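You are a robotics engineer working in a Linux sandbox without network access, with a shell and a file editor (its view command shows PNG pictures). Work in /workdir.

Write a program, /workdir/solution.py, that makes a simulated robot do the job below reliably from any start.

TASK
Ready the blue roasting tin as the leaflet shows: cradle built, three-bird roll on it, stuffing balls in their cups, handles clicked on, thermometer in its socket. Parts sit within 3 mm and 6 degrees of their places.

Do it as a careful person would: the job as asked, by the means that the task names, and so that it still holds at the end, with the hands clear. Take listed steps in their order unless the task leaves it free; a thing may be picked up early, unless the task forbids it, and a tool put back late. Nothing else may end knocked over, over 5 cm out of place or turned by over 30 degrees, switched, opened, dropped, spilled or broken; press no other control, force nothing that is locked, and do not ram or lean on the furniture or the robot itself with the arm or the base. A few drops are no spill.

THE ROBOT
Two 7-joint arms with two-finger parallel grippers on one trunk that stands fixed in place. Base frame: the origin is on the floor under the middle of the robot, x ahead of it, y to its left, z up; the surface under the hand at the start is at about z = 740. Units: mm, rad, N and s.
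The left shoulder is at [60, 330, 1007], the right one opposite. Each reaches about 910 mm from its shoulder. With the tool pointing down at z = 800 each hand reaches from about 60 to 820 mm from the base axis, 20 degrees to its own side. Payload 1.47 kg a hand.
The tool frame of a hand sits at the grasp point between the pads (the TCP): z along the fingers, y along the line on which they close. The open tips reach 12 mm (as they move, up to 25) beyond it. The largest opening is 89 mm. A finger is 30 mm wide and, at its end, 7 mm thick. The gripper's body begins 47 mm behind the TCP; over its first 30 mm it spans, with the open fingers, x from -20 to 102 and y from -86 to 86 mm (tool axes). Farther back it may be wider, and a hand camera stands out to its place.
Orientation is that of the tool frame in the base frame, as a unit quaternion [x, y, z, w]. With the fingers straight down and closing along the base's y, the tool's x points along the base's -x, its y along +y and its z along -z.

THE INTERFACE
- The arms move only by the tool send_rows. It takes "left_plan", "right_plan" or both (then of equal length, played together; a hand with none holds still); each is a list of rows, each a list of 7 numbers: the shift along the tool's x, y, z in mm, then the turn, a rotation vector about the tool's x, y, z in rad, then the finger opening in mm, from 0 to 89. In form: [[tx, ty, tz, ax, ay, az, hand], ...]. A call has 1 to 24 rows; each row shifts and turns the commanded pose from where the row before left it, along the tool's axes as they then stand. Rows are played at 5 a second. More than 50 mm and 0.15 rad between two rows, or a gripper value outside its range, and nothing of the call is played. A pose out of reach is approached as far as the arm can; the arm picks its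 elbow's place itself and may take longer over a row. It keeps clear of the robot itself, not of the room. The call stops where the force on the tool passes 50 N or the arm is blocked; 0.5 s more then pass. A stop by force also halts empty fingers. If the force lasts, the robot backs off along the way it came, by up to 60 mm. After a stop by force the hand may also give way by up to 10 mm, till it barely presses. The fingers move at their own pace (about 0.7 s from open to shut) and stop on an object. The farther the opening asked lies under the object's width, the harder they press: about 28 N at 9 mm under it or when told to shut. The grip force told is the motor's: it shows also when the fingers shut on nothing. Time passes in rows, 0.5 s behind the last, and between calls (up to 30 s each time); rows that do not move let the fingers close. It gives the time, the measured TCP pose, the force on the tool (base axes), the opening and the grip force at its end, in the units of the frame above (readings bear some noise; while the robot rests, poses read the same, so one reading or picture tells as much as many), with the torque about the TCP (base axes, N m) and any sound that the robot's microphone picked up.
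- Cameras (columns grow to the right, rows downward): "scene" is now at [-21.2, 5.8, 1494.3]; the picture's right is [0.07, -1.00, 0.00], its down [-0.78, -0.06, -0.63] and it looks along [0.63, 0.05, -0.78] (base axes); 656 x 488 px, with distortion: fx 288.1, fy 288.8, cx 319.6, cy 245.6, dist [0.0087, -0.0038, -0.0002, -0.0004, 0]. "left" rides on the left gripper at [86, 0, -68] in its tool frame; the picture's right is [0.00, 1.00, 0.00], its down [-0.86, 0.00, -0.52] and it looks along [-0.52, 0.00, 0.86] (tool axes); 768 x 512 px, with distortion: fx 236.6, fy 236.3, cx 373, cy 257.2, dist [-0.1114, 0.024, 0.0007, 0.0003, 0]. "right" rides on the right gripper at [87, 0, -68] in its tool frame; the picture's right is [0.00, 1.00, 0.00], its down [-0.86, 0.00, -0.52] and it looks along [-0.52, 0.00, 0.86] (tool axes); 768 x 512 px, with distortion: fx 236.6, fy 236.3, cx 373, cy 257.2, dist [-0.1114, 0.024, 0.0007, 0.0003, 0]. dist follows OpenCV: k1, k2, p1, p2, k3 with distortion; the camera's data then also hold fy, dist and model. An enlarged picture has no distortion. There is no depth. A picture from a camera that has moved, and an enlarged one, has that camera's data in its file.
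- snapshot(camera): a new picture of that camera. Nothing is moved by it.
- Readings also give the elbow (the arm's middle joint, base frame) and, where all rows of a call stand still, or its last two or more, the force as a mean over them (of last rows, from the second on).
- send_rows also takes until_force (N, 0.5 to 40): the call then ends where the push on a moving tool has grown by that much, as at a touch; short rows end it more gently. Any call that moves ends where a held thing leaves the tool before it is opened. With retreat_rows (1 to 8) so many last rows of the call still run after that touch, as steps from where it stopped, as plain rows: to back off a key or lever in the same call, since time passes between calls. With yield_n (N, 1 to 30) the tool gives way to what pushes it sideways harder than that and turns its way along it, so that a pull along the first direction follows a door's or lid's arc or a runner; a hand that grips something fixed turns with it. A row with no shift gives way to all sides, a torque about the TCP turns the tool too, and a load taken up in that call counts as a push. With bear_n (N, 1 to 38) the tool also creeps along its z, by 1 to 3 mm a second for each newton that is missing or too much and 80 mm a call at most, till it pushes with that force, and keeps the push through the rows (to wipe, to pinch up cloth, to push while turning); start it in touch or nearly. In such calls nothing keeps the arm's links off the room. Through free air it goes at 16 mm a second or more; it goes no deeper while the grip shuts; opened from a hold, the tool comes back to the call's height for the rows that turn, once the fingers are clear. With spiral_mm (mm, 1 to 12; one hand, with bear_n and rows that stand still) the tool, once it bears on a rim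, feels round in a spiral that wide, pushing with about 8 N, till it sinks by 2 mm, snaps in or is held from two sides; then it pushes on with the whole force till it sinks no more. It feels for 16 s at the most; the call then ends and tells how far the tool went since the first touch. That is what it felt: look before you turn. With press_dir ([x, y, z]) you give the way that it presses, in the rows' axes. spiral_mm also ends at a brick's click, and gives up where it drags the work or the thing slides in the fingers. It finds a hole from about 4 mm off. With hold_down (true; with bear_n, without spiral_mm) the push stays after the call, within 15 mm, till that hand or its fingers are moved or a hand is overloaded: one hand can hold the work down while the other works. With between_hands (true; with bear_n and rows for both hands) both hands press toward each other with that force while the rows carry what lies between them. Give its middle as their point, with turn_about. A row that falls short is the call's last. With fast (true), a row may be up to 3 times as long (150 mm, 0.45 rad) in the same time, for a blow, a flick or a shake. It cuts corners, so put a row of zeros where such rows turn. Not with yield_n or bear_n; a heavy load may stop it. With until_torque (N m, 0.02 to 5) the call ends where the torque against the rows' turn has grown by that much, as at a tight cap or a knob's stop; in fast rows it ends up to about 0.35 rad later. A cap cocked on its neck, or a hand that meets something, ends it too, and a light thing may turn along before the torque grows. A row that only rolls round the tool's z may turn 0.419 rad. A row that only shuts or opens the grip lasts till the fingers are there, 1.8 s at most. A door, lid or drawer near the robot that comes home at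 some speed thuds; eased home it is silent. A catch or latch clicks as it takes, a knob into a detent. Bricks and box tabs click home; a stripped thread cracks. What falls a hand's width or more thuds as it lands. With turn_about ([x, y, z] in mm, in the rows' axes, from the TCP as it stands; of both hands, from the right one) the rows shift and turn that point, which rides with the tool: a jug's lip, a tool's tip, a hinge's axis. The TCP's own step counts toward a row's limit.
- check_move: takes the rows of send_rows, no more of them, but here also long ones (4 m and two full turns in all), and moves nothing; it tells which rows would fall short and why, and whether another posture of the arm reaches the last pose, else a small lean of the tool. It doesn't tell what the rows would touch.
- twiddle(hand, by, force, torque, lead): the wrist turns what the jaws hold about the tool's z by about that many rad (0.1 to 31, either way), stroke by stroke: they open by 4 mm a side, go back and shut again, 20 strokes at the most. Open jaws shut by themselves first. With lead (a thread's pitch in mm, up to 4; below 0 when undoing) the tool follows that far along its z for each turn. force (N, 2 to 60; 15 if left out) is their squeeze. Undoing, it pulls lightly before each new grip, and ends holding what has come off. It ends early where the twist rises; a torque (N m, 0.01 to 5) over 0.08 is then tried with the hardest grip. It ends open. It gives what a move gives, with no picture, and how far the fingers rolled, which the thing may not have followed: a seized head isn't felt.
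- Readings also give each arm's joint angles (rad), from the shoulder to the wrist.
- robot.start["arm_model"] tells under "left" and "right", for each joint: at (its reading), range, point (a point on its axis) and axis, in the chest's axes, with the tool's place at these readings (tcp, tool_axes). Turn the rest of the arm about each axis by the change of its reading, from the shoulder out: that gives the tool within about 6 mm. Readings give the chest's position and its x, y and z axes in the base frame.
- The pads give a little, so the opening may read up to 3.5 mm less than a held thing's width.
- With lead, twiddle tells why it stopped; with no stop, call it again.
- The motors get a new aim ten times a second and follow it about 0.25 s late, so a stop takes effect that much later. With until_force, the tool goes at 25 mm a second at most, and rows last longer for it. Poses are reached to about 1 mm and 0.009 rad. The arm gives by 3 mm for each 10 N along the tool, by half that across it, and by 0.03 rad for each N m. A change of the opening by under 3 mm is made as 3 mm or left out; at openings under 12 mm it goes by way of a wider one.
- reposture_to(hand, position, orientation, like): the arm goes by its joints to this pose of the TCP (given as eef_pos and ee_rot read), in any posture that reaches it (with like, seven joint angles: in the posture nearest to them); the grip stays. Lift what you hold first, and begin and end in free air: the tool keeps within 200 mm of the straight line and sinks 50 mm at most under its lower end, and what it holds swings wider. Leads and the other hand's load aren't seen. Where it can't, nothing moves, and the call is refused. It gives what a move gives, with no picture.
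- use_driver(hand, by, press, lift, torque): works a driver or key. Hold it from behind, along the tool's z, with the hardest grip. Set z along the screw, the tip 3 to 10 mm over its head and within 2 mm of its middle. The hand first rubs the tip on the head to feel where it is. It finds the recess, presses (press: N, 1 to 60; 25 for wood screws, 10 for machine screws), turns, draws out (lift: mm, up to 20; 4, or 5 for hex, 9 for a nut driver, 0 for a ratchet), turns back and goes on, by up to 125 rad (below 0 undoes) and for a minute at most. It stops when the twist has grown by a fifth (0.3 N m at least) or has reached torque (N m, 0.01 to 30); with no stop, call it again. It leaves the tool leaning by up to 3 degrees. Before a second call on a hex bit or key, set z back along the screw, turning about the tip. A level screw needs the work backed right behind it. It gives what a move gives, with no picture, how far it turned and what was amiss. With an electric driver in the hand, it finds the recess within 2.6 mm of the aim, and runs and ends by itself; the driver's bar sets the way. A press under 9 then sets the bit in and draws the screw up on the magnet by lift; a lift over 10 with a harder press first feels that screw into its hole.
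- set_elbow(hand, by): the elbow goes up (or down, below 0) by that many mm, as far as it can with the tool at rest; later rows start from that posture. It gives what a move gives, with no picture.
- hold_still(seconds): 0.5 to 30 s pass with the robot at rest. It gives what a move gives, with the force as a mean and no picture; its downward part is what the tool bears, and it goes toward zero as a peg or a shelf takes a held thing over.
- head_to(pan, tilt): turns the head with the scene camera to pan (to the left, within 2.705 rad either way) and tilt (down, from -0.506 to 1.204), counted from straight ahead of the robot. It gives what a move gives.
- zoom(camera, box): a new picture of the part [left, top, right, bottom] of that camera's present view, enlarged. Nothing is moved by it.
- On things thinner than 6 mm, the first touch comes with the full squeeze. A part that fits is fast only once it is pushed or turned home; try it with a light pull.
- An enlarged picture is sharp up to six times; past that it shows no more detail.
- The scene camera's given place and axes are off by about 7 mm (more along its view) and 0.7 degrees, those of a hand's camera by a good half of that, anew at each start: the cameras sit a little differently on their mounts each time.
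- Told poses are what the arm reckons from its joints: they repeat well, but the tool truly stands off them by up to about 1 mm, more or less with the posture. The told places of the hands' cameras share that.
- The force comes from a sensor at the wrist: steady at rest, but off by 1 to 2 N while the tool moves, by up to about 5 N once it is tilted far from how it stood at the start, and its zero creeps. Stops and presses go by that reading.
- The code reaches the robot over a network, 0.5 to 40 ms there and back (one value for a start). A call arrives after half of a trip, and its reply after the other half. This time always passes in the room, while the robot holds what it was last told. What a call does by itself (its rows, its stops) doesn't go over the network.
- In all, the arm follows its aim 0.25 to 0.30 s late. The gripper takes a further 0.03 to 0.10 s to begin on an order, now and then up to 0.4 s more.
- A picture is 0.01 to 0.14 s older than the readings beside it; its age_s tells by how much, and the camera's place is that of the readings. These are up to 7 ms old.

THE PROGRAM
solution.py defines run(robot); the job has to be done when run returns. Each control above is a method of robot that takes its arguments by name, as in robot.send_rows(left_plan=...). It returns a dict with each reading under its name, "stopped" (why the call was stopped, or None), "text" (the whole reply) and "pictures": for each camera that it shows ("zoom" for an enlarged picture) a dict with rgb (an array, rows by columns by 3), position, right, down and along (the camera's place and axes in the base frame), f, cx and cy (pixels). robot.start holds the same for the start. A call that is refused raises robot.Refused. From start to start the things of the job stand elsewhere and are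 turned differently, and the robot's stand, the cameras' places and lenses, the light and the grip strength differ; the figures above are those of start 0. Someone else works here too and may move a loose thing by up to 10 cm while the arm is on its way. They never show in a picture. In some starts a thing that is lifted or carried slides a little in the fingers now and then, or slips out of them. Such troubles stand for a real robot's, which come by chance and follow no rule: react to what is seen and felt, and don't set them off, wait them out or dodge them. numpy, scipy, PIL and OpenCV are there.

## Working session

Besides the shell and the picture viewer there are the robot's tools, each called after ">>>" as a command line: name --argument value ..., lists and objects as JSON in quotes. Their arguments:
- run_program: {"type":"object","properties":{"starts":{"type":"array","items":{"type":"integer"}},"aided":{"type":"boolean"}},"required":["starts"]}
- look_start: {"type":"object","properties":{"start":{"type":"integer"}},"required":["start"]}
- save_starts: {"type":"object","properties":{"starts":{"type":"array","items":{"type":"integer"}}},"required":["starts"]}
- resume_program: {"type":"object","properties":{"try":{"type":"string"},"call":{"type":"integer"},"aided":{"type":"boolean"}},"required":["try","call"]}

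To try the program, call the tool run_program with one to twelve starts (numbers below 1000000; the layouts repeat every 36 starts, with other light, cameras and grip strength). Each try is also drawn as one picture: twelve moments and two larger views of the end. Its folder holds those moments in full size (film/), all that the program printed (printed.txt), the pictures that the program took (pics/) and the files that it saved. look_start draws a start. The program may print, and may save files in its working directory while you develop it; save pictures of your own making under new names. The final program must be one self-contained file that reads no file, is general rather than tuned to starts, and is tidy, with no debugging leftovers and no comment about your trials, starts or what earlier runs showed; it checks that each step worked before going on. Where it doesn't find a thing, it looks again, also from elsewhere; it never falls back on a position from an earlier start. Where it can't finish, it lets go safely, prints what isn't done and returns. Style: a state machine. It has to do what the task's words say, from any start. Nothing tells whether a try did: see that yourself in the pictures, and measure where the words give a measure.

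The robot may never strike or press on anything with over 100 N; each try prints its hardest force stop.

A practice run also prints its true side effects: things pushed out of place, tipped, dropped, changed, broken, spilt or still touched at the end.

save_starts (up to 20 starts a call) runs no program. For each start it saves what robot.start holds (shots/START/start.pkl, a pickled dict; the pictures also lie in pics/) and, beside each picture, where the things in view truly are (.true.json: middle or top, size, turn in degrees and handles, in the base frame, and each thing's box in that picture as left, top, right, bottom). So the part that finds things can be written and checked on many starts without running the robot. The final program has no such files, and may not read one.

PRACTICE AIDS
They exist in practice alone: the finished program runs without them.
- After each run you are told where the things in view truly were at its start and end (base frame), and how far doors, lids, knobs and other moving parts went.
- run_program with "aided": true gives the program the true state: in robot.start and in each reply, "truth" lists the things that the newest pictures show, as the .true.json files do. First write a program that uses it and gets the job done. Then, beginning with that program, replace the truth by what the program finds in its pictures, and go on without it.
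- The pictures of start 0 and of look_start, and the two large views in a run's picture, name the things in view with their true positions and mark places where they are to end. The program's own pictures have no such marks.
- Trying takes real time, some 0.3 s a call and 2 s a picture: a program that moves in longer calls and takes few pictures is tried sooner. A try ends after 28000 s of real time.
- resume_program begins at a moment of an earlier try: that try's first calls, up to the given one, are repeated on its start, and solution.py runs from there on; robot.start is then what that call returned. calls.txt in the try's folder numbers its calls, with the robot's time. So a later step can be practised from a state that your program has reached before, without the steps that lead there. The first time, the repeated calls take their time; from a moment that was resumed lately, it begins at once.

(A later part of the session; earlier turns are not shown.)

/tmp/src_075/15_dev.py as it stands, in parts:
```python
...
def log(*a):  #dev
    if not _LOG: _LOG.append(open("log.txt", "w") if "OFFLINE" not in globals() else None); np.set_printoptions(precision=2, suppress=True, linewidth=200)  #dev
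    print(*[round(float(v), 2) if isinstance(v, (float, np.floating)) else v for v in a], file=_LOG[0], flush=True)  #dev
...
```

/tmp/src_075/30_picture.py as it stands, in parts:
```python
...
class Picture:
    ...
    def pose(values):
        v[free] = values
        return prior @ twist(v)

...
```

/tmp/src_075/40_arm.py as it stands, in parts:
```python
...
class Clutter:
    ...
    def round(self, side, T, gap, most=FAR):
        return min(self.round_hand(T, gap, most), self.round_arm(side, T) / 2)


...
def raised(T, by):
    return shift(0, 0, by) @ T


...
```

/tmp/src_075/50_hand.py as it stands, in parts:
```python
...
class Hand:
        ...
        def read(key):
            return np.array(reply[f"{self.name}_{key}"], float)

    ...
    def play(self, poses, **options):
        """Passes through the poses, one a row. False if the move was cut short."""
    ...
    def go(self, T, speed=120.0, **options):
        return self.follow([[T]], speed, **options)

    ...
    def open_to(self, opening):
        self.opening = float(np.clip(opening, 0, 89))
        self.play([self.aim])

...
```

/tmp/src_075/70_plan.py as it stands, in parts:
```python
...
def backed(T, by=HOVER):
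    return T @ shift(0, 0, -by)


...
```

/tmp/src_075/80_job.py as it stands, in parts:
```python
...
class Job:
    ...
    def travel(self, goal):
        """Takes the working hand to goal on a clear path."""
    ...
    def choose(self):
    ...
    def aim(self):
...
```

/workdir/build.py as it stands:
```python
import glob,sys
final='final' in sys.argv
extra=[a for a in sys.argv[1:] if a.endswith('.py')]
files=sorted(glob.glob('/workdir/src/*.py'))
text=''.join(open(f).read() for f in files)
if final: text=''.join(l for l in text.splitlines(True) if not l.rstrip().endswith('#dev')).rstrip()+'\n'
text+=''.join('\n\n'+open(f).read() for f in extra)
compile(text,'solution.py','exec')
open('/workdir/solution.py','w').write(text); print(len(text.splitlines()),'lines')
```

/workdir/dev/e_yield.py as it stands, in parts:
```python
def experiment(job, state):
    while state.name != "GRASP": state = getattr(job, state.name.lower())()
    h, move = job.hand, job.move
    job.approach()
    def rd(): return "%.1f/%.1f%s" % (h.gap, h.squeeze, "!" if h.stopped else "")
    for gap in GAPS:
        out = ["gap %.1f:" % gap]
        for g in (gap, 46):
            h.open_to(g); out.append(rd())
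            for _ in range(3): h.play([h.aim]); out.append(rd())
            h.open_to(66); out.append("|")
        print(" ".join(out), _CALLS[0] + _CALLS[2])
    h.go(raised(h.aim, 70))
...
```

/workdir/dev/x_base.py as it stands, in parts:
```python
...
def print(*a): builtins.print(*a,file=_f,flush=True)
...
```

```bash
cd /workdir && cat dev/mkresume.py; cat dev/e_none.py; grep -n -A1 "== GRASP" runs/075_start178/log.txt | grep checkpoint | sed -n 8,12p; grep -n "move right roll" runs/075_start178/log.txt | head -2; sed -n 1,47p src/15_dev.py | cut -c1-170
```

```text
import sys,glob,pickle,base64,zlib,subprocess
# mkresume.py RUN STATE [extra.py ...] : builds solution.py that resumes from that checkpoint
d=sorted(glob.glob(f'/workdir/runs/{sys.argv[1]}*'))[0]
raw=open(f'{d}/state{int(sys.argv[2]):03d}.pkl','rb').read()
name,call,_=pickle.loads(raw)
open('/workdir/dev/x_resume.py','w').write(f'''
import base64, zlib
def revived(robot):
    name, call, plain = pickle.loads(zlib.decompress(base64.b64decode({base64.b64encode(zlib.compress(raw))!r})))
    job = _revive(plain, {{}}, robot)
    _CALLS[2] = call
    for h in job.hands: h.note(robot.start) if h.name + "_eef_pos" in robot.start else None
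    _CALLS[0] = 0
    fresh = Job.__new__(Job)
    for k, v in getattr(Job, "_defaults", {{}}).items():
        if not hasattr(job, k): setattr(job, k, v)
    return job, State[name]
def run(robot):
    job, state = revived(robot)
    if "experiment" in globals(): return experiment(job, state)
    job.run(state)
''')
subprocess.run(['python3','/workdir/build.py','/workdir/dev/x_resume.py',*sys.argv[3:]])
print('try',d.split('/')[-1],'call',call,'state',name)
def experiment(job, state):
    return
926:move right roll (679.6 -190.6 784.4 yaw 89.5 z 0.000 -0.000 -1.000) -> (517.2 86.7 815.5 yaw 3.8 z 0.000 -0.000 -1.000) True
1023:move right roll (679.5 -188.9 784.6 yaw 90.1 z -0.000 -0.003 -1.000) -> (515.7 86.7 815.5 yaw 3.8 z 0.000 -0.000 -1.000) True
import pickle, time, json  #dev
_LOG = []; _FITS = []; _CALLS = [0, 0, 0]  #dev
def log(*a):  #dev
    if not _LOG: _LOG.append(open("log.txt", "w") if "OFFLINE" not in globals() else None); np.set_printoptions(precision=2, suppress=True, linewidth=200)  #dev
    print(*[round(float(v), 2) if isinstance(v, (float, np.floating)) else v for v in a], file=_LOG[0], flush=True)  #dev
def log_reply(h, r):  #dev
    _CALLS[0] += hasattr(h, 'aim')  #dev
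    extra = [l for l in r["text"].split("\n") if not l.startswith(("left_", "right_", "t:", "chest", "head pan", "left joints al", "right joints al", "stopped in"))]  #de
    e = untwist(inverse(h.aim) @ h.pose) if hasattr(h, "aim") else 0  #dev
    log("   ", h.name[0], "t", r["t"], h.pose[:3, 3], "e", e, "F", h.force, "M", h.torque, "gap", h.gap, h.squeeze, "q", "[" + " ".join("%.3f" % a for a in h.joints) + "]
def pv(T):  #dev
    return "(%.1f %.1f %.1f yaw %.1f z %.3f %.3f %.3f)" % (*T[:3, 3], yaw_of(T), *T[:3, 2])  #dev
STOP = [99]  #dev
def _plain(o, memo, robot):  #dev
    if id(o) in memo: return ("ref", memo[id(o)])  #dev
    if o is robot: return ("robot",)  #dev
    if type(o).__name__ == "Wrapped": return ("robot",)  #dev
    if isinstance(o, Kind): return ("kind", o.name if o.name != "rack" else [k for k, r in RACKS.items() if r.kind is o][0].name + " rack")  #dev
    if isinstance(o, (Clutter, Picture, Exception)): return ("v", None)  #dev
    if isinstance(o, np.ndarray) and o.dtype == np.uint8: return ("rgb", o.shape)  #dev
    if isinstance(o, (list, tuple)): return (type(o).__name__, [_plain(x, memo, robot) for x in o])  #dev
    if isinstance(o, dict): return ("dict", [(_plain(k, memo, robot), _plain(x, memo, robot)) for k, x in o.items()])  #dev
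    if type(o).__name__ in globals() and hasattr(o, "__dict__") and not isinstance(o, Enum):  #dev
        memo[id(o)] = n = len(memo); return ("obj", type(o).__name__, n, {k: _plain(x, memo, robot) for k, x in o.__dict__.items() if k != "cached"})  #dev
    return ("v", o) if not isinstance(o, Enum) else ("state", o.name)  #dev
def _revive(p, memo, robot):  #dev
    t = p[0]  #dev
    if t == "ref": return memo[p[1]]  #dev
    if t == "robot": return robot  #dev
    if t == "state": return State[p[1]]  #dev
    if t == "kind": return {**{k.name: k for k in globals().values() if isinstance(k, Kind)}, **{k.name + " rack": r.kind for k, r in RACKS.items()}}[p[1]]  #dev
    if t == "rgb": return np.zeros(p[1], np.uint8)  #dev
    if t in ("list", "tuple"): return {"list": list, "tuple": tuple}[t](_revive(x, memo, robot) for x in p[1])  #dev
    if t == "dict": return {_revive(k, memo, robot): _revive(x, memo, robot) for k, x in p[1]}  #dev
    if t == "obj":  #dev
        memo[p[2]] = o = object.__new__(globals()[p[1]])  #dev
        if p[1] == "World": o.cached = (None, None)  #dev
        for k, x in p[3].items(): setattr(o, k, _revive(x, memo, robot))  #dev
        return o  #dev
    return p[1]  #dev
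_STATES = []; _SEARCHES = []  #dev
def checkpoint(job, state):  #dev
    if "OFFLINE" in globals(): return  #dev
    if state.name in ("CHOOSE", "SEAT", "RECOVER", "CARRY", "FINISH", "RELEASE", "INSPECT", "DONE"):  #dev
        log("checkpoint", len(_STATES), "call", _CALLS[0] + _CALLS[2]); _STATES.append((state.name, _CALLS[0] + _CALLS[2], _plain(job, {}, job.robot)))  #dev
        pickle.dump(_STATES[-1], open("state%03d.pkl" % (len(_STATES) - 1), "wb")); pickle.dump(_FITS, open("fits.pkl", "wb"))  #dev
        if state.name == "CHOOSE" and len(job.world.placed) >= STOP[0]: Job.choose = lambda s: State.FINISH  #dev
```

```bash
cd /workdir && sed -n 920,926p runs/075_start178/log.txt | grep checkpoint; cat > dev/e_sweep.py <<'EOF'
def experiment(job, state):
    job.choose(); job.aim()
    h, thing, move = job.hand, job.move.thing, job.move
    h.opening = move.opening
    job.travel(backed(move.pick)); h.go(backed(move.pick, 32))
    base = move.pick
    out = open("trials.txt", "w")
    for depth, target in PLAN:
        pick = backed(base, 11 - depth)
        h.go(pick, 40); F0, z0 = h.force, h.pose[2, 3]
        h.open_to(target); rows = [(h.gap, h.squeeze, *(h.force - F0), h.pose[2, 3] - z0)]; ev = bool(h.stopped)
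        for _ in range(7):
            h.play([h.aim]); rows.append((h.gap, h.squeeze, *(h.force - F0), h.pose[2, 3] - z0)); ev |= bool(h.stopped)
        rows = np.array(rows)
        print("d", depth, "to", target, "z %.1f" % z0, "first", rows[0].round(1), "mean", rows[1:].mean(0).round(1), "sd", rows[1:].std(0).round(2), "EVENT" * ev, file=out, flush=True)
        h.open_to(70.5)
        if ev: break
    h.go(backed(h.aim, 60))
PLAN = [(d, 45) for d in (9, 9, 8, 8, 9.5, 9.5, 10, 10, 10.5, 10.5, 11, 11, 11, 11, 11.5, 11.5, 12, 12, 12.5, 12.5, 13, 13, 14, 14, 15, 15, 16, 16)]
EOF
python3 dev/mkresume.py 075_start178 $(sed -n 920,926p runs/075_start178/log.txt | grep checkpoint | tail -1 | cut -d' ' -f2) dev/e_sweep.py
```

```text
checkpoint 43 call 317
2580 lines
try 075_start178 call 317 state CHOOSE
```

>>> resume_program --try "075_start178" --call 317

```text
start 178: the program ran to its end; ended at 597 s after 51 calls; force stops 0; side effects: roast roll broken; picture: runs/076_start178/film.png
truly, at the start (base frame, mm): blue roasting tin middle [516.0, 86.0, 758.0], turned 4.0 degrees; cradle frame middle [474.0, 315.0, 791.0], turned -97.0 degrees; cradle frame middle [468.0, 268.0, 791.0], turned -97.0 degrees; cradle rod middle [652.0, 427.0, 759.0], turned -93.0 degrees; cradle rod middle [684.0, 426.0, 759.0], turned -93.0 degrees; cradle rod middle [716.0, 424.0, 759.0], turned -93.0 degrees; cradle rod middle [747.0, 423.0, 759.0], turned -93.0 degrees; cradle rod middle [779.0, 421.0, 759.0], turned -93.0 degrees; three-bird roll middle [679.0, -190.0, 772.0], turned -90.0 degrees; stuffing ball middle [407.0, -133.0, 755.0], turned 46.0 degrees; stuffing ball middle [419.0, -244.0, 755.0], turned -66.0 degrees; stuffing ball middle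 [715.0, 186.0, 755.0], turned -132.0 degrees; stuffing ball middle [597.0, -235.0, 759.0], turned 19.0 degrees; stuffing ball middle [850.0, -158.0, 755.0], turned 98.0 degrees; stuffing ball middle [713.0, 60.0, 755.0], turned -75.0 degrees; stuffing ball middle [827.0, -230.0, 755.0], turned -82.0 degrees
truly, at the end (base frame, mm): blue roasting tin middle [516.0, 86.0, 758.0], turned 4.0 degrees; cradle frame middle [422.0, 80.0, 787.0], turned -176.0 degrees; cradle frame middle [611.0, 93.0, 787.0], turned -176.0 degrees; cradle rod middle [515.0, 107.0, 780.0], turned -177.0 degrees; cradle rod middle [519.0, 45.0, 786.0], turned -176.0 degrees; cradle rod middle [517.0, 86.0, 770.0], turned -176.0 degrees; cradle rod middle [518.0, 65.0, 780.0], turned -176.0 degrees; cradle rod middle [513.0, 128.0, 786.0], turned -176.0 degrees; three-bird roll middle [679.0, -190.0, 772.0], turned -90.0 degrees; stuffing ball middle [407.0, -133.0, 755.0], turned 46.0 degrees; stuffing ball middle [419.0, -244.0, 755.0], turned -66.0 degrees; stuffing ball middle [715.0, 186.0, 755.0], turned -132.0 degrees; stuffing ball middle [597.0, -235.0, 759.0], turned 19.0 degrees; stuffing ball middle [850.0, -158.0, 755.0], turned 98.0 degrees; stuffing ball middle [713.0, 60.0, 755.0], turned -75.0 degrees; stuffing ball middle [827.0, -230.0, 755.0], turned -82.0 degrees
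```

```bash
cd /workdir && cat runs/076*/trials.txt
```

```text
d 9 to 45 z 786.3 first [46.1  5.5 -0.2  0.1  2.3  1.3] mean [46.   5.1  0.   0.2  2.4  1.4] sd [0.14 0.44 0.1  0.05 0.07 0.  ] 
d 9 to 45 z 786.7 first [46.1  5.3 -0.7  0.   2.6  0.5] mean [45.7  5.2 -0.5 -0.   2.6  0.5] sd [0.   0.24 0.07 0.05 0.05 0.  ] 
d 8 to 45 z 787.7 first [46.4  4.8  0.3 -0.2  1.6  0.7] mean [46.4  5.   0.8 -0.   2.3  0.7] sd [0.   0.37 0.08 0.05 0.19 0.  ] 
d 8 to 45 z 787.5 first [49.   1.3  0.9  0.1  0.1 -0.7] mean [44.1  3.5  0.5  0.1  1.1 -0.3] sd [0.2  0.38 0.16 0.08 0.05 0.  ] EVENT
```

```bash
cd /workdir && python3 - <<'EOF'
s=open('dev/e_sweep.py').read()
s=s.replace('''        print("d", depth''','''        low = h.aim; ok = h.go(raised(low, 12), 60); up = (h.gap, h.squeeze, round(h.force[2] - F0[2], 1)); h.play([h.aim] * 5); up += (h.gap, h.squeeze, round(h.force[2] - F0[2], 1), ok); h.go(raised(low, -1), 40)
        print("d", depth''').replace('"EVENT" * ev','"up", *up, "EVENT" * ev').replace('range(7)','range(3)')
s=s[:s.index('PLAN = ')]+'PLAN = [(d, t) for t in (49, 48, 47, 46) for d in (9, 8, 11, 8, 10, 12, 9, 13)]\n'
open('dev/e_sweep.py','w').write(s)
EOF
python3 dev/mkresume.py 075_start178 43 dev/e_sweep.py
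```

```text
2581 lines
try 075_start178 call 317 state CHOOSE
```

>>> resume_program --try "075_start178" --call 317

```text
start 178: the program ran to its end; ended at 569 s after 20 calls; force stops 0; side effects: none; picture: runs/077_start178/film.png
truly, at the start (base frame, mm): blue roasting tin middle [516.0, 86.0, 758.0], turned 4.0 degrees; cradle frame middle [474.0, 315.0, 791.0], turned -97.0 degrees; cradle frame middle [468.0, 268.0, 791.0], turned -97.0 degrees; cradle rod middle [652.0, 427.0, 759.0], turned -93.0 degrees; cradle rod middle [684.0, 426.0, 759.0], turned -93.0 degrees; cradle rod middle [716.0, 424.0, 759.0], turned -93.0 degrees; cradle rod middle [747.0, 423.0, 759.0], turned -93.0 degrees; cradle rod middle [779.0, 421.0, 759.0], turned -93.0 degrees; three-bird roll middle [679.0, -190.0, 772.0], turned -90.0 degrees; stuffing ball middle [407.0, -133.0, 755.0], turned 46.0 degrees; stuffing ball middle [419.0, -244.0, 755.0], turned -66.0 degrees; stuffing ball middle [715.0, 186.0, 755.0], turned -132.0 degrees; stuffing ball middle [597.0, -235.0, 759.0], turned 19.0 degrees; stuffing ball middle [850.0, -158.0, 755.0], turned 98.0 degrees; stuffing ball middle [713.0, 60.0, 755.0], turned -75.0 degrees; stuffing ball middle [827.0, -230.0, 755.0], turned -82.0 degrees
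truly, at the end (base frame, mm): blue roasting tin middle [516.0, 86.0, 758.0], turned 4.0 degrees; cradle frame middle [422.0, 80.0, 787.0], turned -176.0 degrees; cradle frame middle [611.0, 93.0, 787.0], turned -176.0 degrees; cradle rod middle [515.0, 107.0, 780.0], turned -177.0 degrees; cradle rod middle [519.0, 45.0, 786.0], turned -176.0 degrees; cradle rod middle [517.0, 86.0, 770.0], turned -176.0 degrees; cradle rod middle [518.0, 65.0, 780.0], turned -176.0 degrees; cradle rod middle [513.0, 128.0, 786.0], turned -176.0 degrees; three-bird roll middle [682.0, -189.0, 772.0], turned -90.0 degrees; stuffing ball middle [407.0, -133.0, 755.0], turned 46.0 degrees; stuffing ball middle [419.0, -244.0, 755.0], turned -66.0 degrees; stuffing ball middle [715.0, 186.0, 755.0], turned -132.0 degrees; stuffing ball middle [597.0, -235.0, 759.0], turned 19.0 degrees; stuffing ball middle [850.0, -158.0, 755.0], turned 98.0 degrees; stuffing ball middle [713.0, 60.0, 755.0], turned -75.0 degrees; stuffing ball middle [827.0, -230.0, 755.0], turned -82.0 degrees
```

```bash
cd /workdir && cat runs/077*/trials.txt
```

```text
d 9 to 49 z 786.1 first [48.2 12.2  0.2  0.  -0.1  0.8] mean [49.5  3.6  0.2  0.2  0.2  0.7] sd [0.66 1.52 0.21 0.05 0.12 0.05] up 49.0 2.7 -4.1 49.0 1.8 -2.8 False EVENT
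```

```bash
cd /workdir && python3 - <<'EOF'
s=open('dev/e_sweep.py').read()
s=s[:s.index('PLAN = ')]+'PLAN = [(d, t) for t in (44.3, 44.3, 43.6) for d in (9, 8, 11, 8, 10, 12, 9, 13, 14, 7)]\n'
open('dev/e_sweep.py','w').write(s)
EOF
python3 dev/mkresume.py 075_start178 43 dev/e_sweep.py
```

```text
2581 lines
try 075_start178 call 317 state CHOOSE
```

>>> resume_program --try "075_start178" --call 317

```text
start 178: the program ran to its end; ended at 580 s after 29 calls; force stops 0; side effects: roast roll broken; picture: runs/078_start178/film.png
truly, at the start (base frame, mm): blue roasting tin middle [516.0, 86.0, 758.0], turned 4.0 degrees; cradle frame middle [474.0, 315.0, 791.0], turned -97.0 degrees; cradle frame middle [468.0, 268.0, 791.0], turned -97.0 degrees; cradle rod middle [652.0, 427.0, 759.0], turned -93.0 degrees; cradle rod middle [684.0, 426.0, 759.0], turned -93.0 degrees; cradle rod middle [716.0, 424.0, 759.0], turned -93.0 degrees; cradle rod middle [747.0, 423.0, 759.0], turned -93.0 degrees; cradle rod middle [779.0, 421.0, 759.0], turned -93.0 degrees; three-bird roll middle [679.0, -190.0, 772.0], turned -90.0 degrees; stuffing ball middle [407.0, -133.0, 755.0], turned 46.0 degrees; stuffing ball middle [419.0, -244.0, 755.0], turned -66.0 degrees; stuffing ball middle [715.0, 186.0, 755.0], turned -132.0 degrees; stuffing ball middle [597.0, -235.0, 759.0], turned 19.0 degrees; stuffing ball middle [850.0, -158.0, 755.0], turned 98.0 degrees; stuffing ball middle [713.0, 60.0, 755.0], turned -75.0 degrees; stuffing ball middle [827.0, -230.0, 755.0], turned -82.0 degrees
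truly, at the end (base frame, mm): blue roasting tin middle [516.0, 86.0, 758.0], turned 4.0 degrees; cradle frame middle [422.0, 80.0, 787.0], turned -176.0 degrees; cradle frame middle [611.0, 93.0, 787.0], turned -176.0 degrees; cradle rod middle [515.0, 107.0, 780.0], turned -177.0 degrees; cradle rod middle [519.0, 45.0, 786.0], turned -176.0 degrees; cradle rod middle [517.0, 86.0, 770.0], turned -176.0 degrees; cradle rod middle [518.0, 65.0, 780.0], turned -176.0 degrees; cradle rod middle [513.0, 128.0, 786.0], turned -176.0 degrees; three-bird roll middle [680.0, -190.0, 772.0], turned -90.0 degrees; stuffing ball middle [407.0, -133.0, 755.0], turned 46.0 degrees; stuffing ball middle [419.0, -244.0, 755.0], turned -66.0 degrees; stuffing ball middle [715.0, 186.0, 755.0], turned -132.0 degrees; stuffing ball middle [597.0, -235.0, 759.0], turned 19.0 degrees; stuffing ball middle [850.0, -158.0, 755.0], turned 98.0 degrees; stuffing ball middle [713.0, 60.0, 755.0], turned -75.0 degrees; stuffing ball middle [827.0, -230.0, 755.0], turned -82.0 degrees
```

```bash
cd /workdir && cat runs/078*/trials.txt
```

```text
d 9 to 44.3 z 786.9 first [46.1  6.1 -0.6 -0.1  2.6  1.1] mean [45.7  6.  -0.6 -0.2  2.7  1.1] sd [0.   0.17 0.05 0.05 0.05 0.  ] up 45.7 5.6 -4.3 45.7 5.9 -4.2 True 
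d 8 to 44.3 z 786.5 first [40.7 16.2 -1.  -0.1  3.3  1.5] mean [43.9  4.7  0.1  0.3  0.3  0.2] sd [0.47 1.56 0.38 0.05 0.12 0.05] up 43.2 2.2 -4.3 43.2 2.5 -4.2 True EVENT
```

```bash
cd /workdir && cat > dev/strength.py <<'EOF'
import glob,re,sys,numpy as np
rows=[]
for f in sorted(sum((glob.glob(f'/workdir/runs/{a}_*/log.txt') for a in sys.argv[1:]),[])):
    L=open(f).read().split('\n'); kind=None; st=None; S={}; ev=0; first=None; t0=None
    for l in L:
        m=re.match(r'move (\w+) (\w+) ',l)
        if m: kind=m.group(2)
        if l.startswith('== '): st=l[3:]
        m=re.match(r' +([lr]) t (\S+) .*gap (\S+) (\S+) q \[.*?\](.*)',l)
        if not m: continue
        side,t,g,F=m.group(1),float(m.group(2)),float(m.group(3)),float(m.group(4))
        if st=='CARRY' and F>1: S.setdefault((kind,side),[]).append((g,F))
        if kind=='roll' and st=='GRASP':
            if 'left the tool' in m.group(5): ev+=1
            if g<56 and first is None: first=(side,g,F,round(t-t0,1))
            t0=t
    def med(k): 
        return ' '.join('%s %.1f/%.1f'%(s,*np.median(S[k,s],0)) for s in 'lr' if (k,s) in S)
    if ('rod','l') in S: rows.append((np.median(S['rod','l'],0)[1],'%s ev %d %s | rod %s | handle %s | roll %s'%(f.split('/')[3].replace('_start','s'),ev,first,med('rod'),med('handle'),med('roll'))))
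for _,r in sorted(rows): print(r)
EOF
python3 dev/strength.py 060 064 073 075
```

```text
064s69 ev 0 ('r', 47.6, 6.3, 1.2) | rod l 6.4/21.7 | handle l 18.0/19.8 | roll r 47.2/4.4
075s151 ev 0 ('l', 48.1, 6.7, 0.9) | rod l 6.8/21.7 | handle l 17.9/20.0 | roll l 47.6/5.2
075s150 ev 0 ('r', 47.2, 5.3, 1.2) | rod l 6.4/22.8 | handle l 18.1/21.4 | roll r 47.2/4.8
075s149 ev 0 ('r', 47.2, 5.5, 1.2) | rod l 6.8/23.8 | handle l 18.0/21.4 | roll r 47.2/4.5
073s127 ev 0 ('l', 46.8, 6.9, 1.6) | rod l 6.8/24.6 | handle  | roll l 46.3/5.7
060s31 ev 0 ('l', 48.0, 6.3, 1.2) | rod l 6.8/24.7 | handle l 18.0/23.6 | roll l 47.2/5.2
073s107 ev 0 ('l', 48.0, 7.4, 1.0) | rod l 6.9/24.7 | handle l 18.1/22.4 | roll l 46.3/6.0
060s33 ev 0 ('r', 46.8, 5.6, 1.7) | rod l 6.5/24.9 | handle l 18.0/21.6 | roll r 46.8/5.1
075s144 ev 0 ('r', 46.8, 6.2, 1.7) | rod l 6.8/25.8 | handle l 18.0/25.8 | roll r 46.4/5.3
075s155 ev 0 ('r', 46.8, 6.5, 1.5) | rod l 6.7/26.7 | handle l 18.0/24.2 | roll r 46.8/6.2
064s59 ev 0 ('r', 47.3, 6.2, 1.1) | rod l 6.7/27.5 | handle l 18.0/25.4 | roll r 46.7/5.3
073s112 ev 0 ('r', 47.1, 5.9, 0.9) | rod l 6.5/27.5 | handle l 18.1/25.4 | roll r 46.7/5.3
073s131 ev 0 ('r', 47.2, 6.5, 0.9) | rod l 6.8/27.5 | handle l 18.1/27.1 | roll r 46.4/5.2
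075s147 ev 0 ('l', 47.6, 6.7, 0.9) | rod l 6.7/27.5 | handle l 17.9/25.3 | roll l 46.8/5.9
064s70 ev 0 ('r', 47.2, 6.0, 0.9) | rod l 6.8/27.6 | handle l 18.0/26.3 | roll r 46.8/5.0
073s108 ev 0 ('r', 46.4, 5.8, 1.8) | rod l 6.7/27.6 | handle l 17.9/27.2 | roll r 46.4/5.6
060s27 ev 0 ('l', 47.7, 6.8, 1.2) | rod l 6.3/27.6 | handle l 18.1/25.1 | roll l 47.2/5.2
060s32 ev 0 ('r', 47.2, 6.3, 1.1) | rod l 6.6/27.6 | handle l 17.8/26.7 | roll l 47.2/5.7 r 46.9/4.6
064s49 ev 0 ('r', 46.9, 5.9, 1.5) | rod l 6.3/27.6 | handle l 17.8/25.2 r 16.1/18.1 | roll r 46.5/5.8
064s64 ev 0 ('r', 47.3, 6.2, 0.9) | rod l 6.7/27.6 | handle l 18.0/25.2 | roll r 46.4/5.4
073s110 ev 1 ('r', 46.1, 4.1, 1.7) | rod l 6.4/27.6 | handle l 18.0/24.9 | roll r 43.2/5.2
073s142 ev 2 ('r', 40.7, 14.7, 1.3) | rod l 6.8/27.6 | handle  | roll r 42.5/3.8
075s153 ev 0 ('r', 47.3, 6.5, 1.2) | rod l 6.6/27.6 | handle l 18.0/24.7 | roll r 46.7/5.0
075s178 ev 10 ('r', 47.9, 2.5, 2.0) | rod l 6.8/27.6 | handle  | roll 
064s37 ev 0 ('l', 46.8, 8.1, 1.9) | rod l 6.2/27.6 | handle l 17.9/26.5 | roll l 46.4/5.9
060s28 ev 0 ('r', 47.2, 5.7, 1.0) | rod l 6.8/27.7 | handle l 18.0/24.7 | roll r 46.8/5.0
060s35 ev 2 ('l', 46.8, 8.6, 2.1) | rod l 6.8/27.7 | handle  | roll l 46.2/4.9
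064s36 ev 0 ('r', 47.1, 5.7, 1.1) | rod l 6.9/27.7 | handle l 17.9/23.3 | roll r 46.7/5.5
064s40 ev 0 ('r', 46.0, 7.7, 1.5) | rod l 6.2/27.7 | handle l 17.9/23.7 | roll r 46.4/5.8
073s114 ev 0 ('r', 47.2, 5.9, 0.9) | rod l 6.4/27.7 | handle l 18.0/27.1 | roll r 46.8/5.5
075s145 ev 0 ('l', 46.8, 7.1, 1.7) | rod l 6.5/27.7 | handle l 18.0/27.0 | roll l 46.8/6.2
075s163 ev 0 ('l', 47.7, 7.9, 1.2) | rod l 6.7/27.7 | handle l 18.1/27.6 | roll l 46.2/5.5
064s71 ev 7 ('l', 46.4, 7.4, 1.5) | rod l 6.4/27.8 | handle  | roll l 44.3/4.0 r 45.2/4.3
073s121 ev 0 ('r', 47.2, 6.2, 1.1) | rod l 6.3/27.8 | handle l 17.8/25.4 | roll r 46.9/4.9
073s141 ev 0 ('r', 46.4, 6.4, 1.7) | rod l 6.5/27.8 | handle l 18.0/25.0 | roll r 46.4/5.7
075s146 ev 0 ('r', 46.7, 7.2, 1.2) | rod l 6.5/27.8 | handle l 17.9/26.0 | roll r 46.4/5.6
060s29 ev 0 ('r', 47.3, 6.2, 0.9) | rod l 6.6/27.8 | handle l 18.0/23.7 | roll r 46.8/4.9
060s30 ev 0 ('r', 47.2, 6.3, 1.0) | rod l 6.8/27.8 | handle l 18.0/26.8 | roll r 46.8/5.1
060s34 ev 0 ('r', 47.4, 6.0, 1.1) | rod l 6.7/27.8 | handle l 18.1/24.8 | roll r 46.6/5.1
064s56 ev 0 ('r', 46.9, 6.3, 1.7) | rod l 6.3/27.8 | handle l 17.8/25.5 | roll r 46.5/5.7
073s136 ev 0 ('r', 47.2, 5.8, 0.9) | rod l 6.8/27.8 | handle l 18.0/24.6 | roll r 46.8/5.4
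073s119 ev 0 ('r', 47.2, 5.6, 0.9) | rod l 6.6/27.9 | handle  | roll l 46.8/4.7 r 47.0/5.4
075s167 ev 0 ('r', 46.2, 6.3, 1.5) | rod l 6.5/27.9 | handle l 18.0/25.4 | roll l 46.2/5.9 r 46.2/5.7
```

```bash
cd /workdir && for s in 15 4 8 28 12 20; do echo "--- $s"; python3 - <<EOF
import re
T=open('runs/074_start$s/trials.txt').read().split('\n')
L=open('runs/074_start$s/log.txt').read().split('\n')
# duration of closings: consecutive readings where gap goes from ~70 to <56
d=[];p=None
for l in L:
    m=re.match(r' +r t (\S+) .*gap (\S+) (\S+)',l)
    if m:
        t,g=float(m.group(1)),float(m.group(2))
        if p and p[1]>65 and g<56: d.append(t-p[0])
        p=(t,g)
print(' | '.join('%s%s%s %s %.1f'%(*[x[1:] if i else x+' ' for i,x in enumerate(t.split()[:2])],'t' if 't20' in t else '',t.split()[3],x) for t,x in zip(T,d) if t[:1] in 'ABC' and t))
EOF
done
```

```text
--- 15
B 9t 47.2/6.6 2.3 | C 7t 47.7/6.2 1.0 | B 9t 46.8/5.9 2.0 | C 7t 47.7/6.8 0.9 | B 9t 47.2/6.2 1.8 | C 7t 47.7/6.1 1.0 | C 7 48.1/6.6 0.9 | C 9 47.2/6.1 0.9 | B 7 46.8/6.8 1.8 | A 7 46.8/6.4 2.0 | C 7 47.2/6.5 0.9 | B 7 46.8/6.1 2.0 | C 7t 47.2/5.8 1.7 | C 7t 48.1/6.6 1.0 | C 7t 47.7/6.9 0.9 | A 9t 47.2/6.1 1.9 | B 7t 47.2/6.4 1.9 | B 9t 46.8/6.9 2.0 | A 9t 48.1/7.6 0.9 | A 9t 47.7/7.1 1.5 | B 7t 47.2/6.1 1.9 | C 9t 47.2/5.1 1.4 | C 7t 47.7/6.5 0.9 | A 9t 48.1/6.5 1.0 | B 7 41.6/14.7 2.6 | A 9 46.8/3.6 1.0 | B 7 46.4/4.2! 3.0 | A 7 46.4/3.2 0.9
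--- 4
C 9t 48.0/7.0 1.4 | B 9t 47.2/6.6 1.8 | C 9t 47.6/5.9 0.9 | A 9t 48.0/7.0 0.9 | A 9t 47.2/6.8 1.5 | A 9t 47.6/6.9 1.2 | A 7 47.2/6.2 1.2 | A 7 47.6/5.4 1.2 | A 9 47.6/6.4 1.1 | C 9 48.0/6.6 1.0 | A 9 47.6/6.4 0.9 | B 9 46.4/6.5 2.0 | B 9t 47.2/6.8 2.5 | B 9t 47.2/6.4 1.8 | B 7t 47.2/6.6 2.0 | C 9t 48.0/7.4 0.9 | A 7t 47.2/7.4 1.7 | A 9t 48.0/7.6 0.9 | A 7t 48.0/6.5 1.2 | A 9t 47.2/7.3 0.9 | A 7t 47.6/7.5 1.2 | C 7t 47.6/6.8 1.5 | A 9t 47.6/7.2 1.7 | A 9t 47.6/6.4 1.7 | B 7 46.8/5.9 2.3 | A 9 47.2/5.4 1.2 | A 9 47.2/5.5 0.9 | A 7 47.6/6.0 0.9 | C 9 47.2/6.2 1.0 | C 7 47.2/5.2 1.0 | B 9t 47.2/7.5 2.0 | B 7t 46.8/6.6 1.8 | A 7t 47.6/7.2 0.9 | A 7t 48.0/7.3 1.0 | B 7t 47.2/7.8 1.9 | C 7t 47.6/7.0 1.0 | A 9t 48.0/7.0 1.2 | A 7t 48.4/7.9 0.9 | B 7t 47.2/7.1 1.8 | A 7t 47.6/5.8 1.2 | B 9t 47.6/5.7 2.4 | C 7t 48.0/6.9 1.0
--- 8
B 14 46.7/5.7 1.8 | C 14 46.7/5.7 1.0 | C 14 47.1/5.6 1.0 | C 14 46.7/5.6 0.9 | B 14 46.5/5.9 1.8 | C 14 46.7/5.0 1.6 | C 14 47.6/5.0 1.0 | C 14 46.7/6.9 1.0 | B 14 46.5/6.0 2.6 | C 14 47.1/5.8 1.0 | C 14 47.1/5.9 0.9 | C 14 46.7/6.0 1.0 | B 14 46.7/5.3 1.8 | C 14 46.7/5.9 1.6 | C 14 46.7/6.0 1.0 | B 14 46.5/5.8 1.8 | B 14 46.7/7.1 2.0 | B 14 46.5/6.2 2.4 | C 14 47.1/5.6 1.0 | B 14 46.7/6.0 1.8 | C 14 46.7/5.7 1.0 | C 14 46.7/5.5 1.7 | C 14 46.7/6.2 1.0 | C 14 46.7/6.5 1.0 | C 14 46.7/6.5 1.0 | C 14 46.7/6.4 1.0 | C 14 46.7/6.3 1.0 | C 14 46.7/6.4 1.0 | C 14 46.5/5.4 1.8 | C 14 47.6/5.1 1.0 | C 14 46.7/6.1 1.0 | B 14 46.0/6.4 2.2 | C 14 47.1/4.4 1.7 | C 14 46.7/5.4 1.0 | C 14 46.7/5.6 1.0 | B 14 46.0/5.9 2.8 | B 14 46.5/5.5 1.8 | B 14 46.5/5.6 2.0 | B 14 46.5/5.9 1.7 | B 14 46.5/5.5 2.1 | B 14 46.5/5.7 1.8 | C 14 47.1/5.1 1.7
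--- 28
A 7t 47.5/7.6 0.9 | C 9t 47.5/7.1 0.9 | B 9t 46.8/5.6 2.3 | B 7t 46.8/6.9 2.0 | A 9t 47.2/6.3 1.0 | C 7t 47.2/5.9 0.9 | C 9 47.2/6.1 1.0 | B 7 46.5/6.1 1.8 | C 7 47.5/6.5 0.9 | C 7 47.2/6.4 1.0 | B 7 47.2/5.2 2.6 | A 9 47.2/5.8 1.2 | B 9t 47.2/6.5 2.0 | B 9t 46.8/5.6 2.0 | C 9t 47.2/6.9 1.0 | A 7t 47.5/8.1 0.9 | C 9t 47.2/6.4 1.0 | C 7t 47.2/6.4 0.9 | B 9t 47.2/6.2 2.1 | A 9t 47.5/7.6 1.0 | A 7t 47.5/8.0 1.0 | C 9t 47.5/7.2 1.0 | A 7t 47.5/6.8 1.0 | C 7t 47.2/6.3 0.9 | A 9 47.2/5.7 0.9 | C 9 47.2/6.1 1.0 | B 9 46.8/6.2 1.9 | C 7 46.8/5.9 1.0 | C 9 46.8/5.7 1.0 | A 7 46.8/6.5 0.9 | C 9t 47.2/7.2 1.0 | C 7t 47.2/6.3 1.0 | A 7t 47.2/6.8 1.5 | C 9t 47.2/5.5 0.9 | B 9t 46.8/6.7 1.9 | A 7t 47.2/7.2 0.9 | C 9t 47.2/6.3 1.0 | C 7t 47.2/7.0 1.0 | A 7t 47.5/7.0 1.0 | C 7t 47.5/7.0 0.9 | C 7t 47.5/6.4 1.0 | C 7t 47.5/6.8 1.0
--- 12
B 9t 46.8/6.4 2.6 | C 9t 47.2/4.8 1.1 | A 9t 47.6/6.4 1.2 | B 9t 46.4/6.9 1.8 | A 7t 47.2/5.9 1.2 | C 9t 46.8/5.4 1.1 | B 9 46.4/6.4 1.7 | C 9 46.8/5.7 1.0 | A 7 46.8/5.1 1.7 | A 9 46.8/5.8 1.1 | B 7 46.4/6.0 1.8 | A 9 47.2/5.7 1.1 | C 7t 46.8/6.1 1.0 | C 7t 46.8/5.9 1.0 | C 9t 46.8/5.1 1.5 | B 9t 46.8/6.2 2.3 | B 7t 46.4/6.8 1.9 | C 9t 47.6/5.8 1.0 | C 7t 47.2/5.9 1.0 | B 9t 46.4/4.8 2.5 | B 7t 46.0/5.9 1.8 | C 7t 47.2/6.0 1.0 | B 9t 46.4/6.0 1.9 | B 7t 46.4/5.7 2.1 | B 9 46.8/5.8 1.9 | C 9 47.2/6.8 1.1 | C 9 47.2/5.0 1.0 | A 7 47.2/5.9 0.9 | C 7 46.8/6.2 0.9 | C 9 47.2/5.8 1.2 | C 7t 48.0/6.3 0.9 | B 7t 46.4/6.1 2.4 | A 7t 47.2/5.5 1.8 | B 9t 46.8/4.9 1.8 | C 9t 47.2/6.6 1.0 | B 7t 46.8/6.5 2.5 | A 7t 47.6/6.0 1.0 | C 9t 47.2/5.1 1.1 | B 9t 46.4/6.0 2.8 | B 7t 47.2/6.3 2.2 | A 9t 47.2/6.4 1.2 | A 9t 47.2/5.9 1.1
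--- 20
C 14 47.1/5.9 1.0 | B 14 47.1/5.2 1.8 | B 14 46.7/6.2 1.8 | B 14 46.7/5.5 1.8 | B 14 46.7/5.0 2.2 | B 14 46.7/5.9 2.3 | B 14 47.1/5.3 2.6 | B 14 46.7/6.3 2.0 | B 14 46.7/5.9 1.8 | B 14 46.7/5.6 2.0 | B 14 46.7/6.0 1.8 | B 14 46.7/5.1 2.0 | C 14 46.7/5.5 0.9 | C 14 46.7/5.7 0.9 | B 14 47.1/5.5 1.7 | C 14 47.1/5.9 0.9 | B 14 46.7/5.8 1.8 | C 14 46.7/6.3 1.0 | B 14 46.4/6.4 1.8 | C 14 47.1/5.8 1.0 | B 14 46.7/5.5 1.8 | C 14 47.1/5.7 0.9 | C 14 47.1/6.3 1.0 | C 14 47.1/6.0 1.0 | C 14 47.1/5.7 1.0 | B 14 46.7/5.3 2.4 | B 14 46.7/5.5 2.6 | C 14 47.1/5.7 1.0 | B 14 46.4/6.1 1.8 | B 14 46.4/5.9 1.8 | B 14 47.1/5.2 1.8 | B 14 46.4/5.4 2.6 | C 14 47.5/5.3 1.0 | C 14 47.1/5.8 1.0 | C 14 47.1/5.1 1.0 | B 14 47.1/5.7 1.9 | B 14 46.4/5.7 1.9 | B 14 47.1/5.6 2.5 | C 14 47.1/6.4 1.0 | C 14 47.1/5.7 1.0 | B 14 46.7/6.0 1.8 | B 14 46.7/5.2 2.2
```

```bash
cd /workdir && wc -l src/*.py && cat dev/e_sweep.py && cat dev/x_rollexp.py | head -80
```

```text
    82 src/10_geom.py
    47 src/15_dev.py
   128 src/20_shape.py
   128 src/25_parts.py
   193 src/27_kinds.py
   210 src/30_picture.py
   205 src/35_find.py
   162 src/40_arm.py
   191 src/50_hand.py
   267 src/60_world.py
   315 src/70_plan.py
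   613 src/80_job.py
  2541 total
def experiment(job, state):
    job.choose(); job.aim()
    h, thing, move = job.hand, job.move.thing, job.move
    h.opening = move.opening
    job.travel(backed(move.pick)); h.go(backed(move.pick, 32))
    base = move.pick
    out = open("trials.txt", "w")
    for depth, target in PLAN:
        pick = backed(base, 11 - depth)
        h.go(pick, 40); F0, z0 = h.force, h.pose[2, 3]
        h.open_to(target); rows = [(h.gap, h.squeeze, *(h.force - F0), h.pose[2, 3] - z0)]; ev = bool(h.stopped)
        for _ in range(3):
            h.play([h.aim]); rows.append((h.gap, h.squeeze, *(h.force - F0), h.pose[2, 3] - z0)); ev |= bool(h.stopped)
        rows = np.array(rows)
        low = h.aim; ok = h.go(raised(low, 12), 60); up = (h.gap, h.squeeze, round(h.force[2] - F0[2], 1)); h.play([h.aim] * 5); up += (h.gap, h.squeeze, round(h.force[2] - F0[2], 1), ok); h.go(raised(low, -1), 40)
        print("d", depth, "to", target, "z %.1f" % z0, "first", rows[0].round(1), "mean", rows[1:].mean(0).round(1), "sd", rows[1:].std(0).round(2), "up", *up, "EVENT" * ev, file=out, flush=True)
        h.open_to(70.5)
        if ev: break
    h.go(backed(h.aim, 60))
PLAN = [(d, t) for t in (44.3, 44.3, 43.6) for d in (9, 8, 11, 8, 10, 12, 9, 13, 14, 7)]
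def run(robot):
    job = Job(robot); job.start(); job.calibrate(); job.survey()
    world = job.world
    rng = np.random.default_rng(int(abs(robot.start["left_eef_pos"][0]) * 10))
    deep = DEEP(robot)
    thing = next(t for t in world.loose if t.kind is ROLL)
    h = next(x for x in job.hands if x.name == "right"); job.use(h)
    def rd(): return "%.1f/%.1f%s" % (h.gap, h.squeeze, "!" if h.stopped else "")
    def poses(T, tilt, depth):
        c = [flat(*T[:3, 3], yaw_of(T) + k) @ turn(X, 180 + s * tilt) @ shift(0, 0, depth - fingertips(46.5)) for k in (0, 180) for s in (1, -1)]
        return min(c, key=lambda P: strain(h.side, P) + strain(h.side, backed(P)) + strain(h.side, raised(P, 60)))
    def sight(tilt):
        h.opening = 70.5
        hover = backed(poses(thing.pose, tilt, 9))
        pictures = job.look(round_about(thing, 22), job.beside(hover, (0, 45, 0)), hover)
        T = world.fit(pictures, thing, level_span(thing.pose, 14, 6, 3, 1), level_span(thing.pose, 40, 12, 3, 1))
        if T is not None: thing.pose = flat(*T[:2, 3], 772.0, yaw_of(T))
        return T is not None
    weak, results = 0, []
    for block in range(BLOCKS):
        tilt = 0 if deep else (20, 0, 20)[block % 3]
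        if not sight(tilt): print("lost"); break
        h.go(backed(poses(thing.pose, tilt, 9), 32))
        for k in range(6):
            mode, depth = TRIAL(deep, rng)
            pick = poses(thing.pose @ twist([rng.normal(0, .7), rng.normal(0, .4), 0, 0, 0, rng.normal(0, .3)]), tilt, depth + rng.normal(0, .5))
            h.go(pick, 40); F0 = h.force; z0 = h.pose[2, 3]
            if mode == "A":
                h.open_to(45)
            else:
                gaps = {"B": (57, 54, 51, 48, 45), "C": (45, 45), "D": (60, 60, 60, 45, 45)}[mode]
                rises = {"B": (.4, .4, .4, .4, .4), "C": (1, 1), "D": (.05, .05, .05, .05, .05)}[mode]
                h.opening = 45.0
                h.note(robot.send_rows(right_plan=[[0, 0, -r, 0, 0, 0, g] for g, r in zip(gaps, rises)]))
                h.aim = backed(h.aim, sum(rises)) if not h.stopped else h.pose
            out = [rd()]; h.play([h.aim]); out.append(rd()); Fz = (h.force - F0)[2]; steady = h.squeeze
            low = h.aim
            ok = h.go(raised(low, 25), 60); out.append(rd())
            dropped = h.squeeze < 0.5
            h.go(raised(low, -1), 40); out.append(rd())
            h.open_to(70.5)
            results.append("%s d%.0f t%d %s Fz %.1f" % (mode, depth, tilt, " ".join(out), Fz))
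            weak = weak + 1 if steady < 4.2 else 0
            if dropped or weak > 1: break
        h.go(backed(h.aim, 60))
        if weak > 1: results.append("DENTED"); break
    open("trials.txt", "w").write("\n".join(results) + "\n")
    print(len(results), "trials", "deep" if deep else "old depth", results[-1])
BLOCKS = 7
def DEEP(robot): return int(abs(robot.start["left_eef_pos"][0]) * 10) % 2 == 0
def TRIAL(deep, rng): return (rng.choice(["B", "C"]), 14) if deep else (rng.choice(["A", "B", "C"]), rng.choice([7, 9.4]))
```

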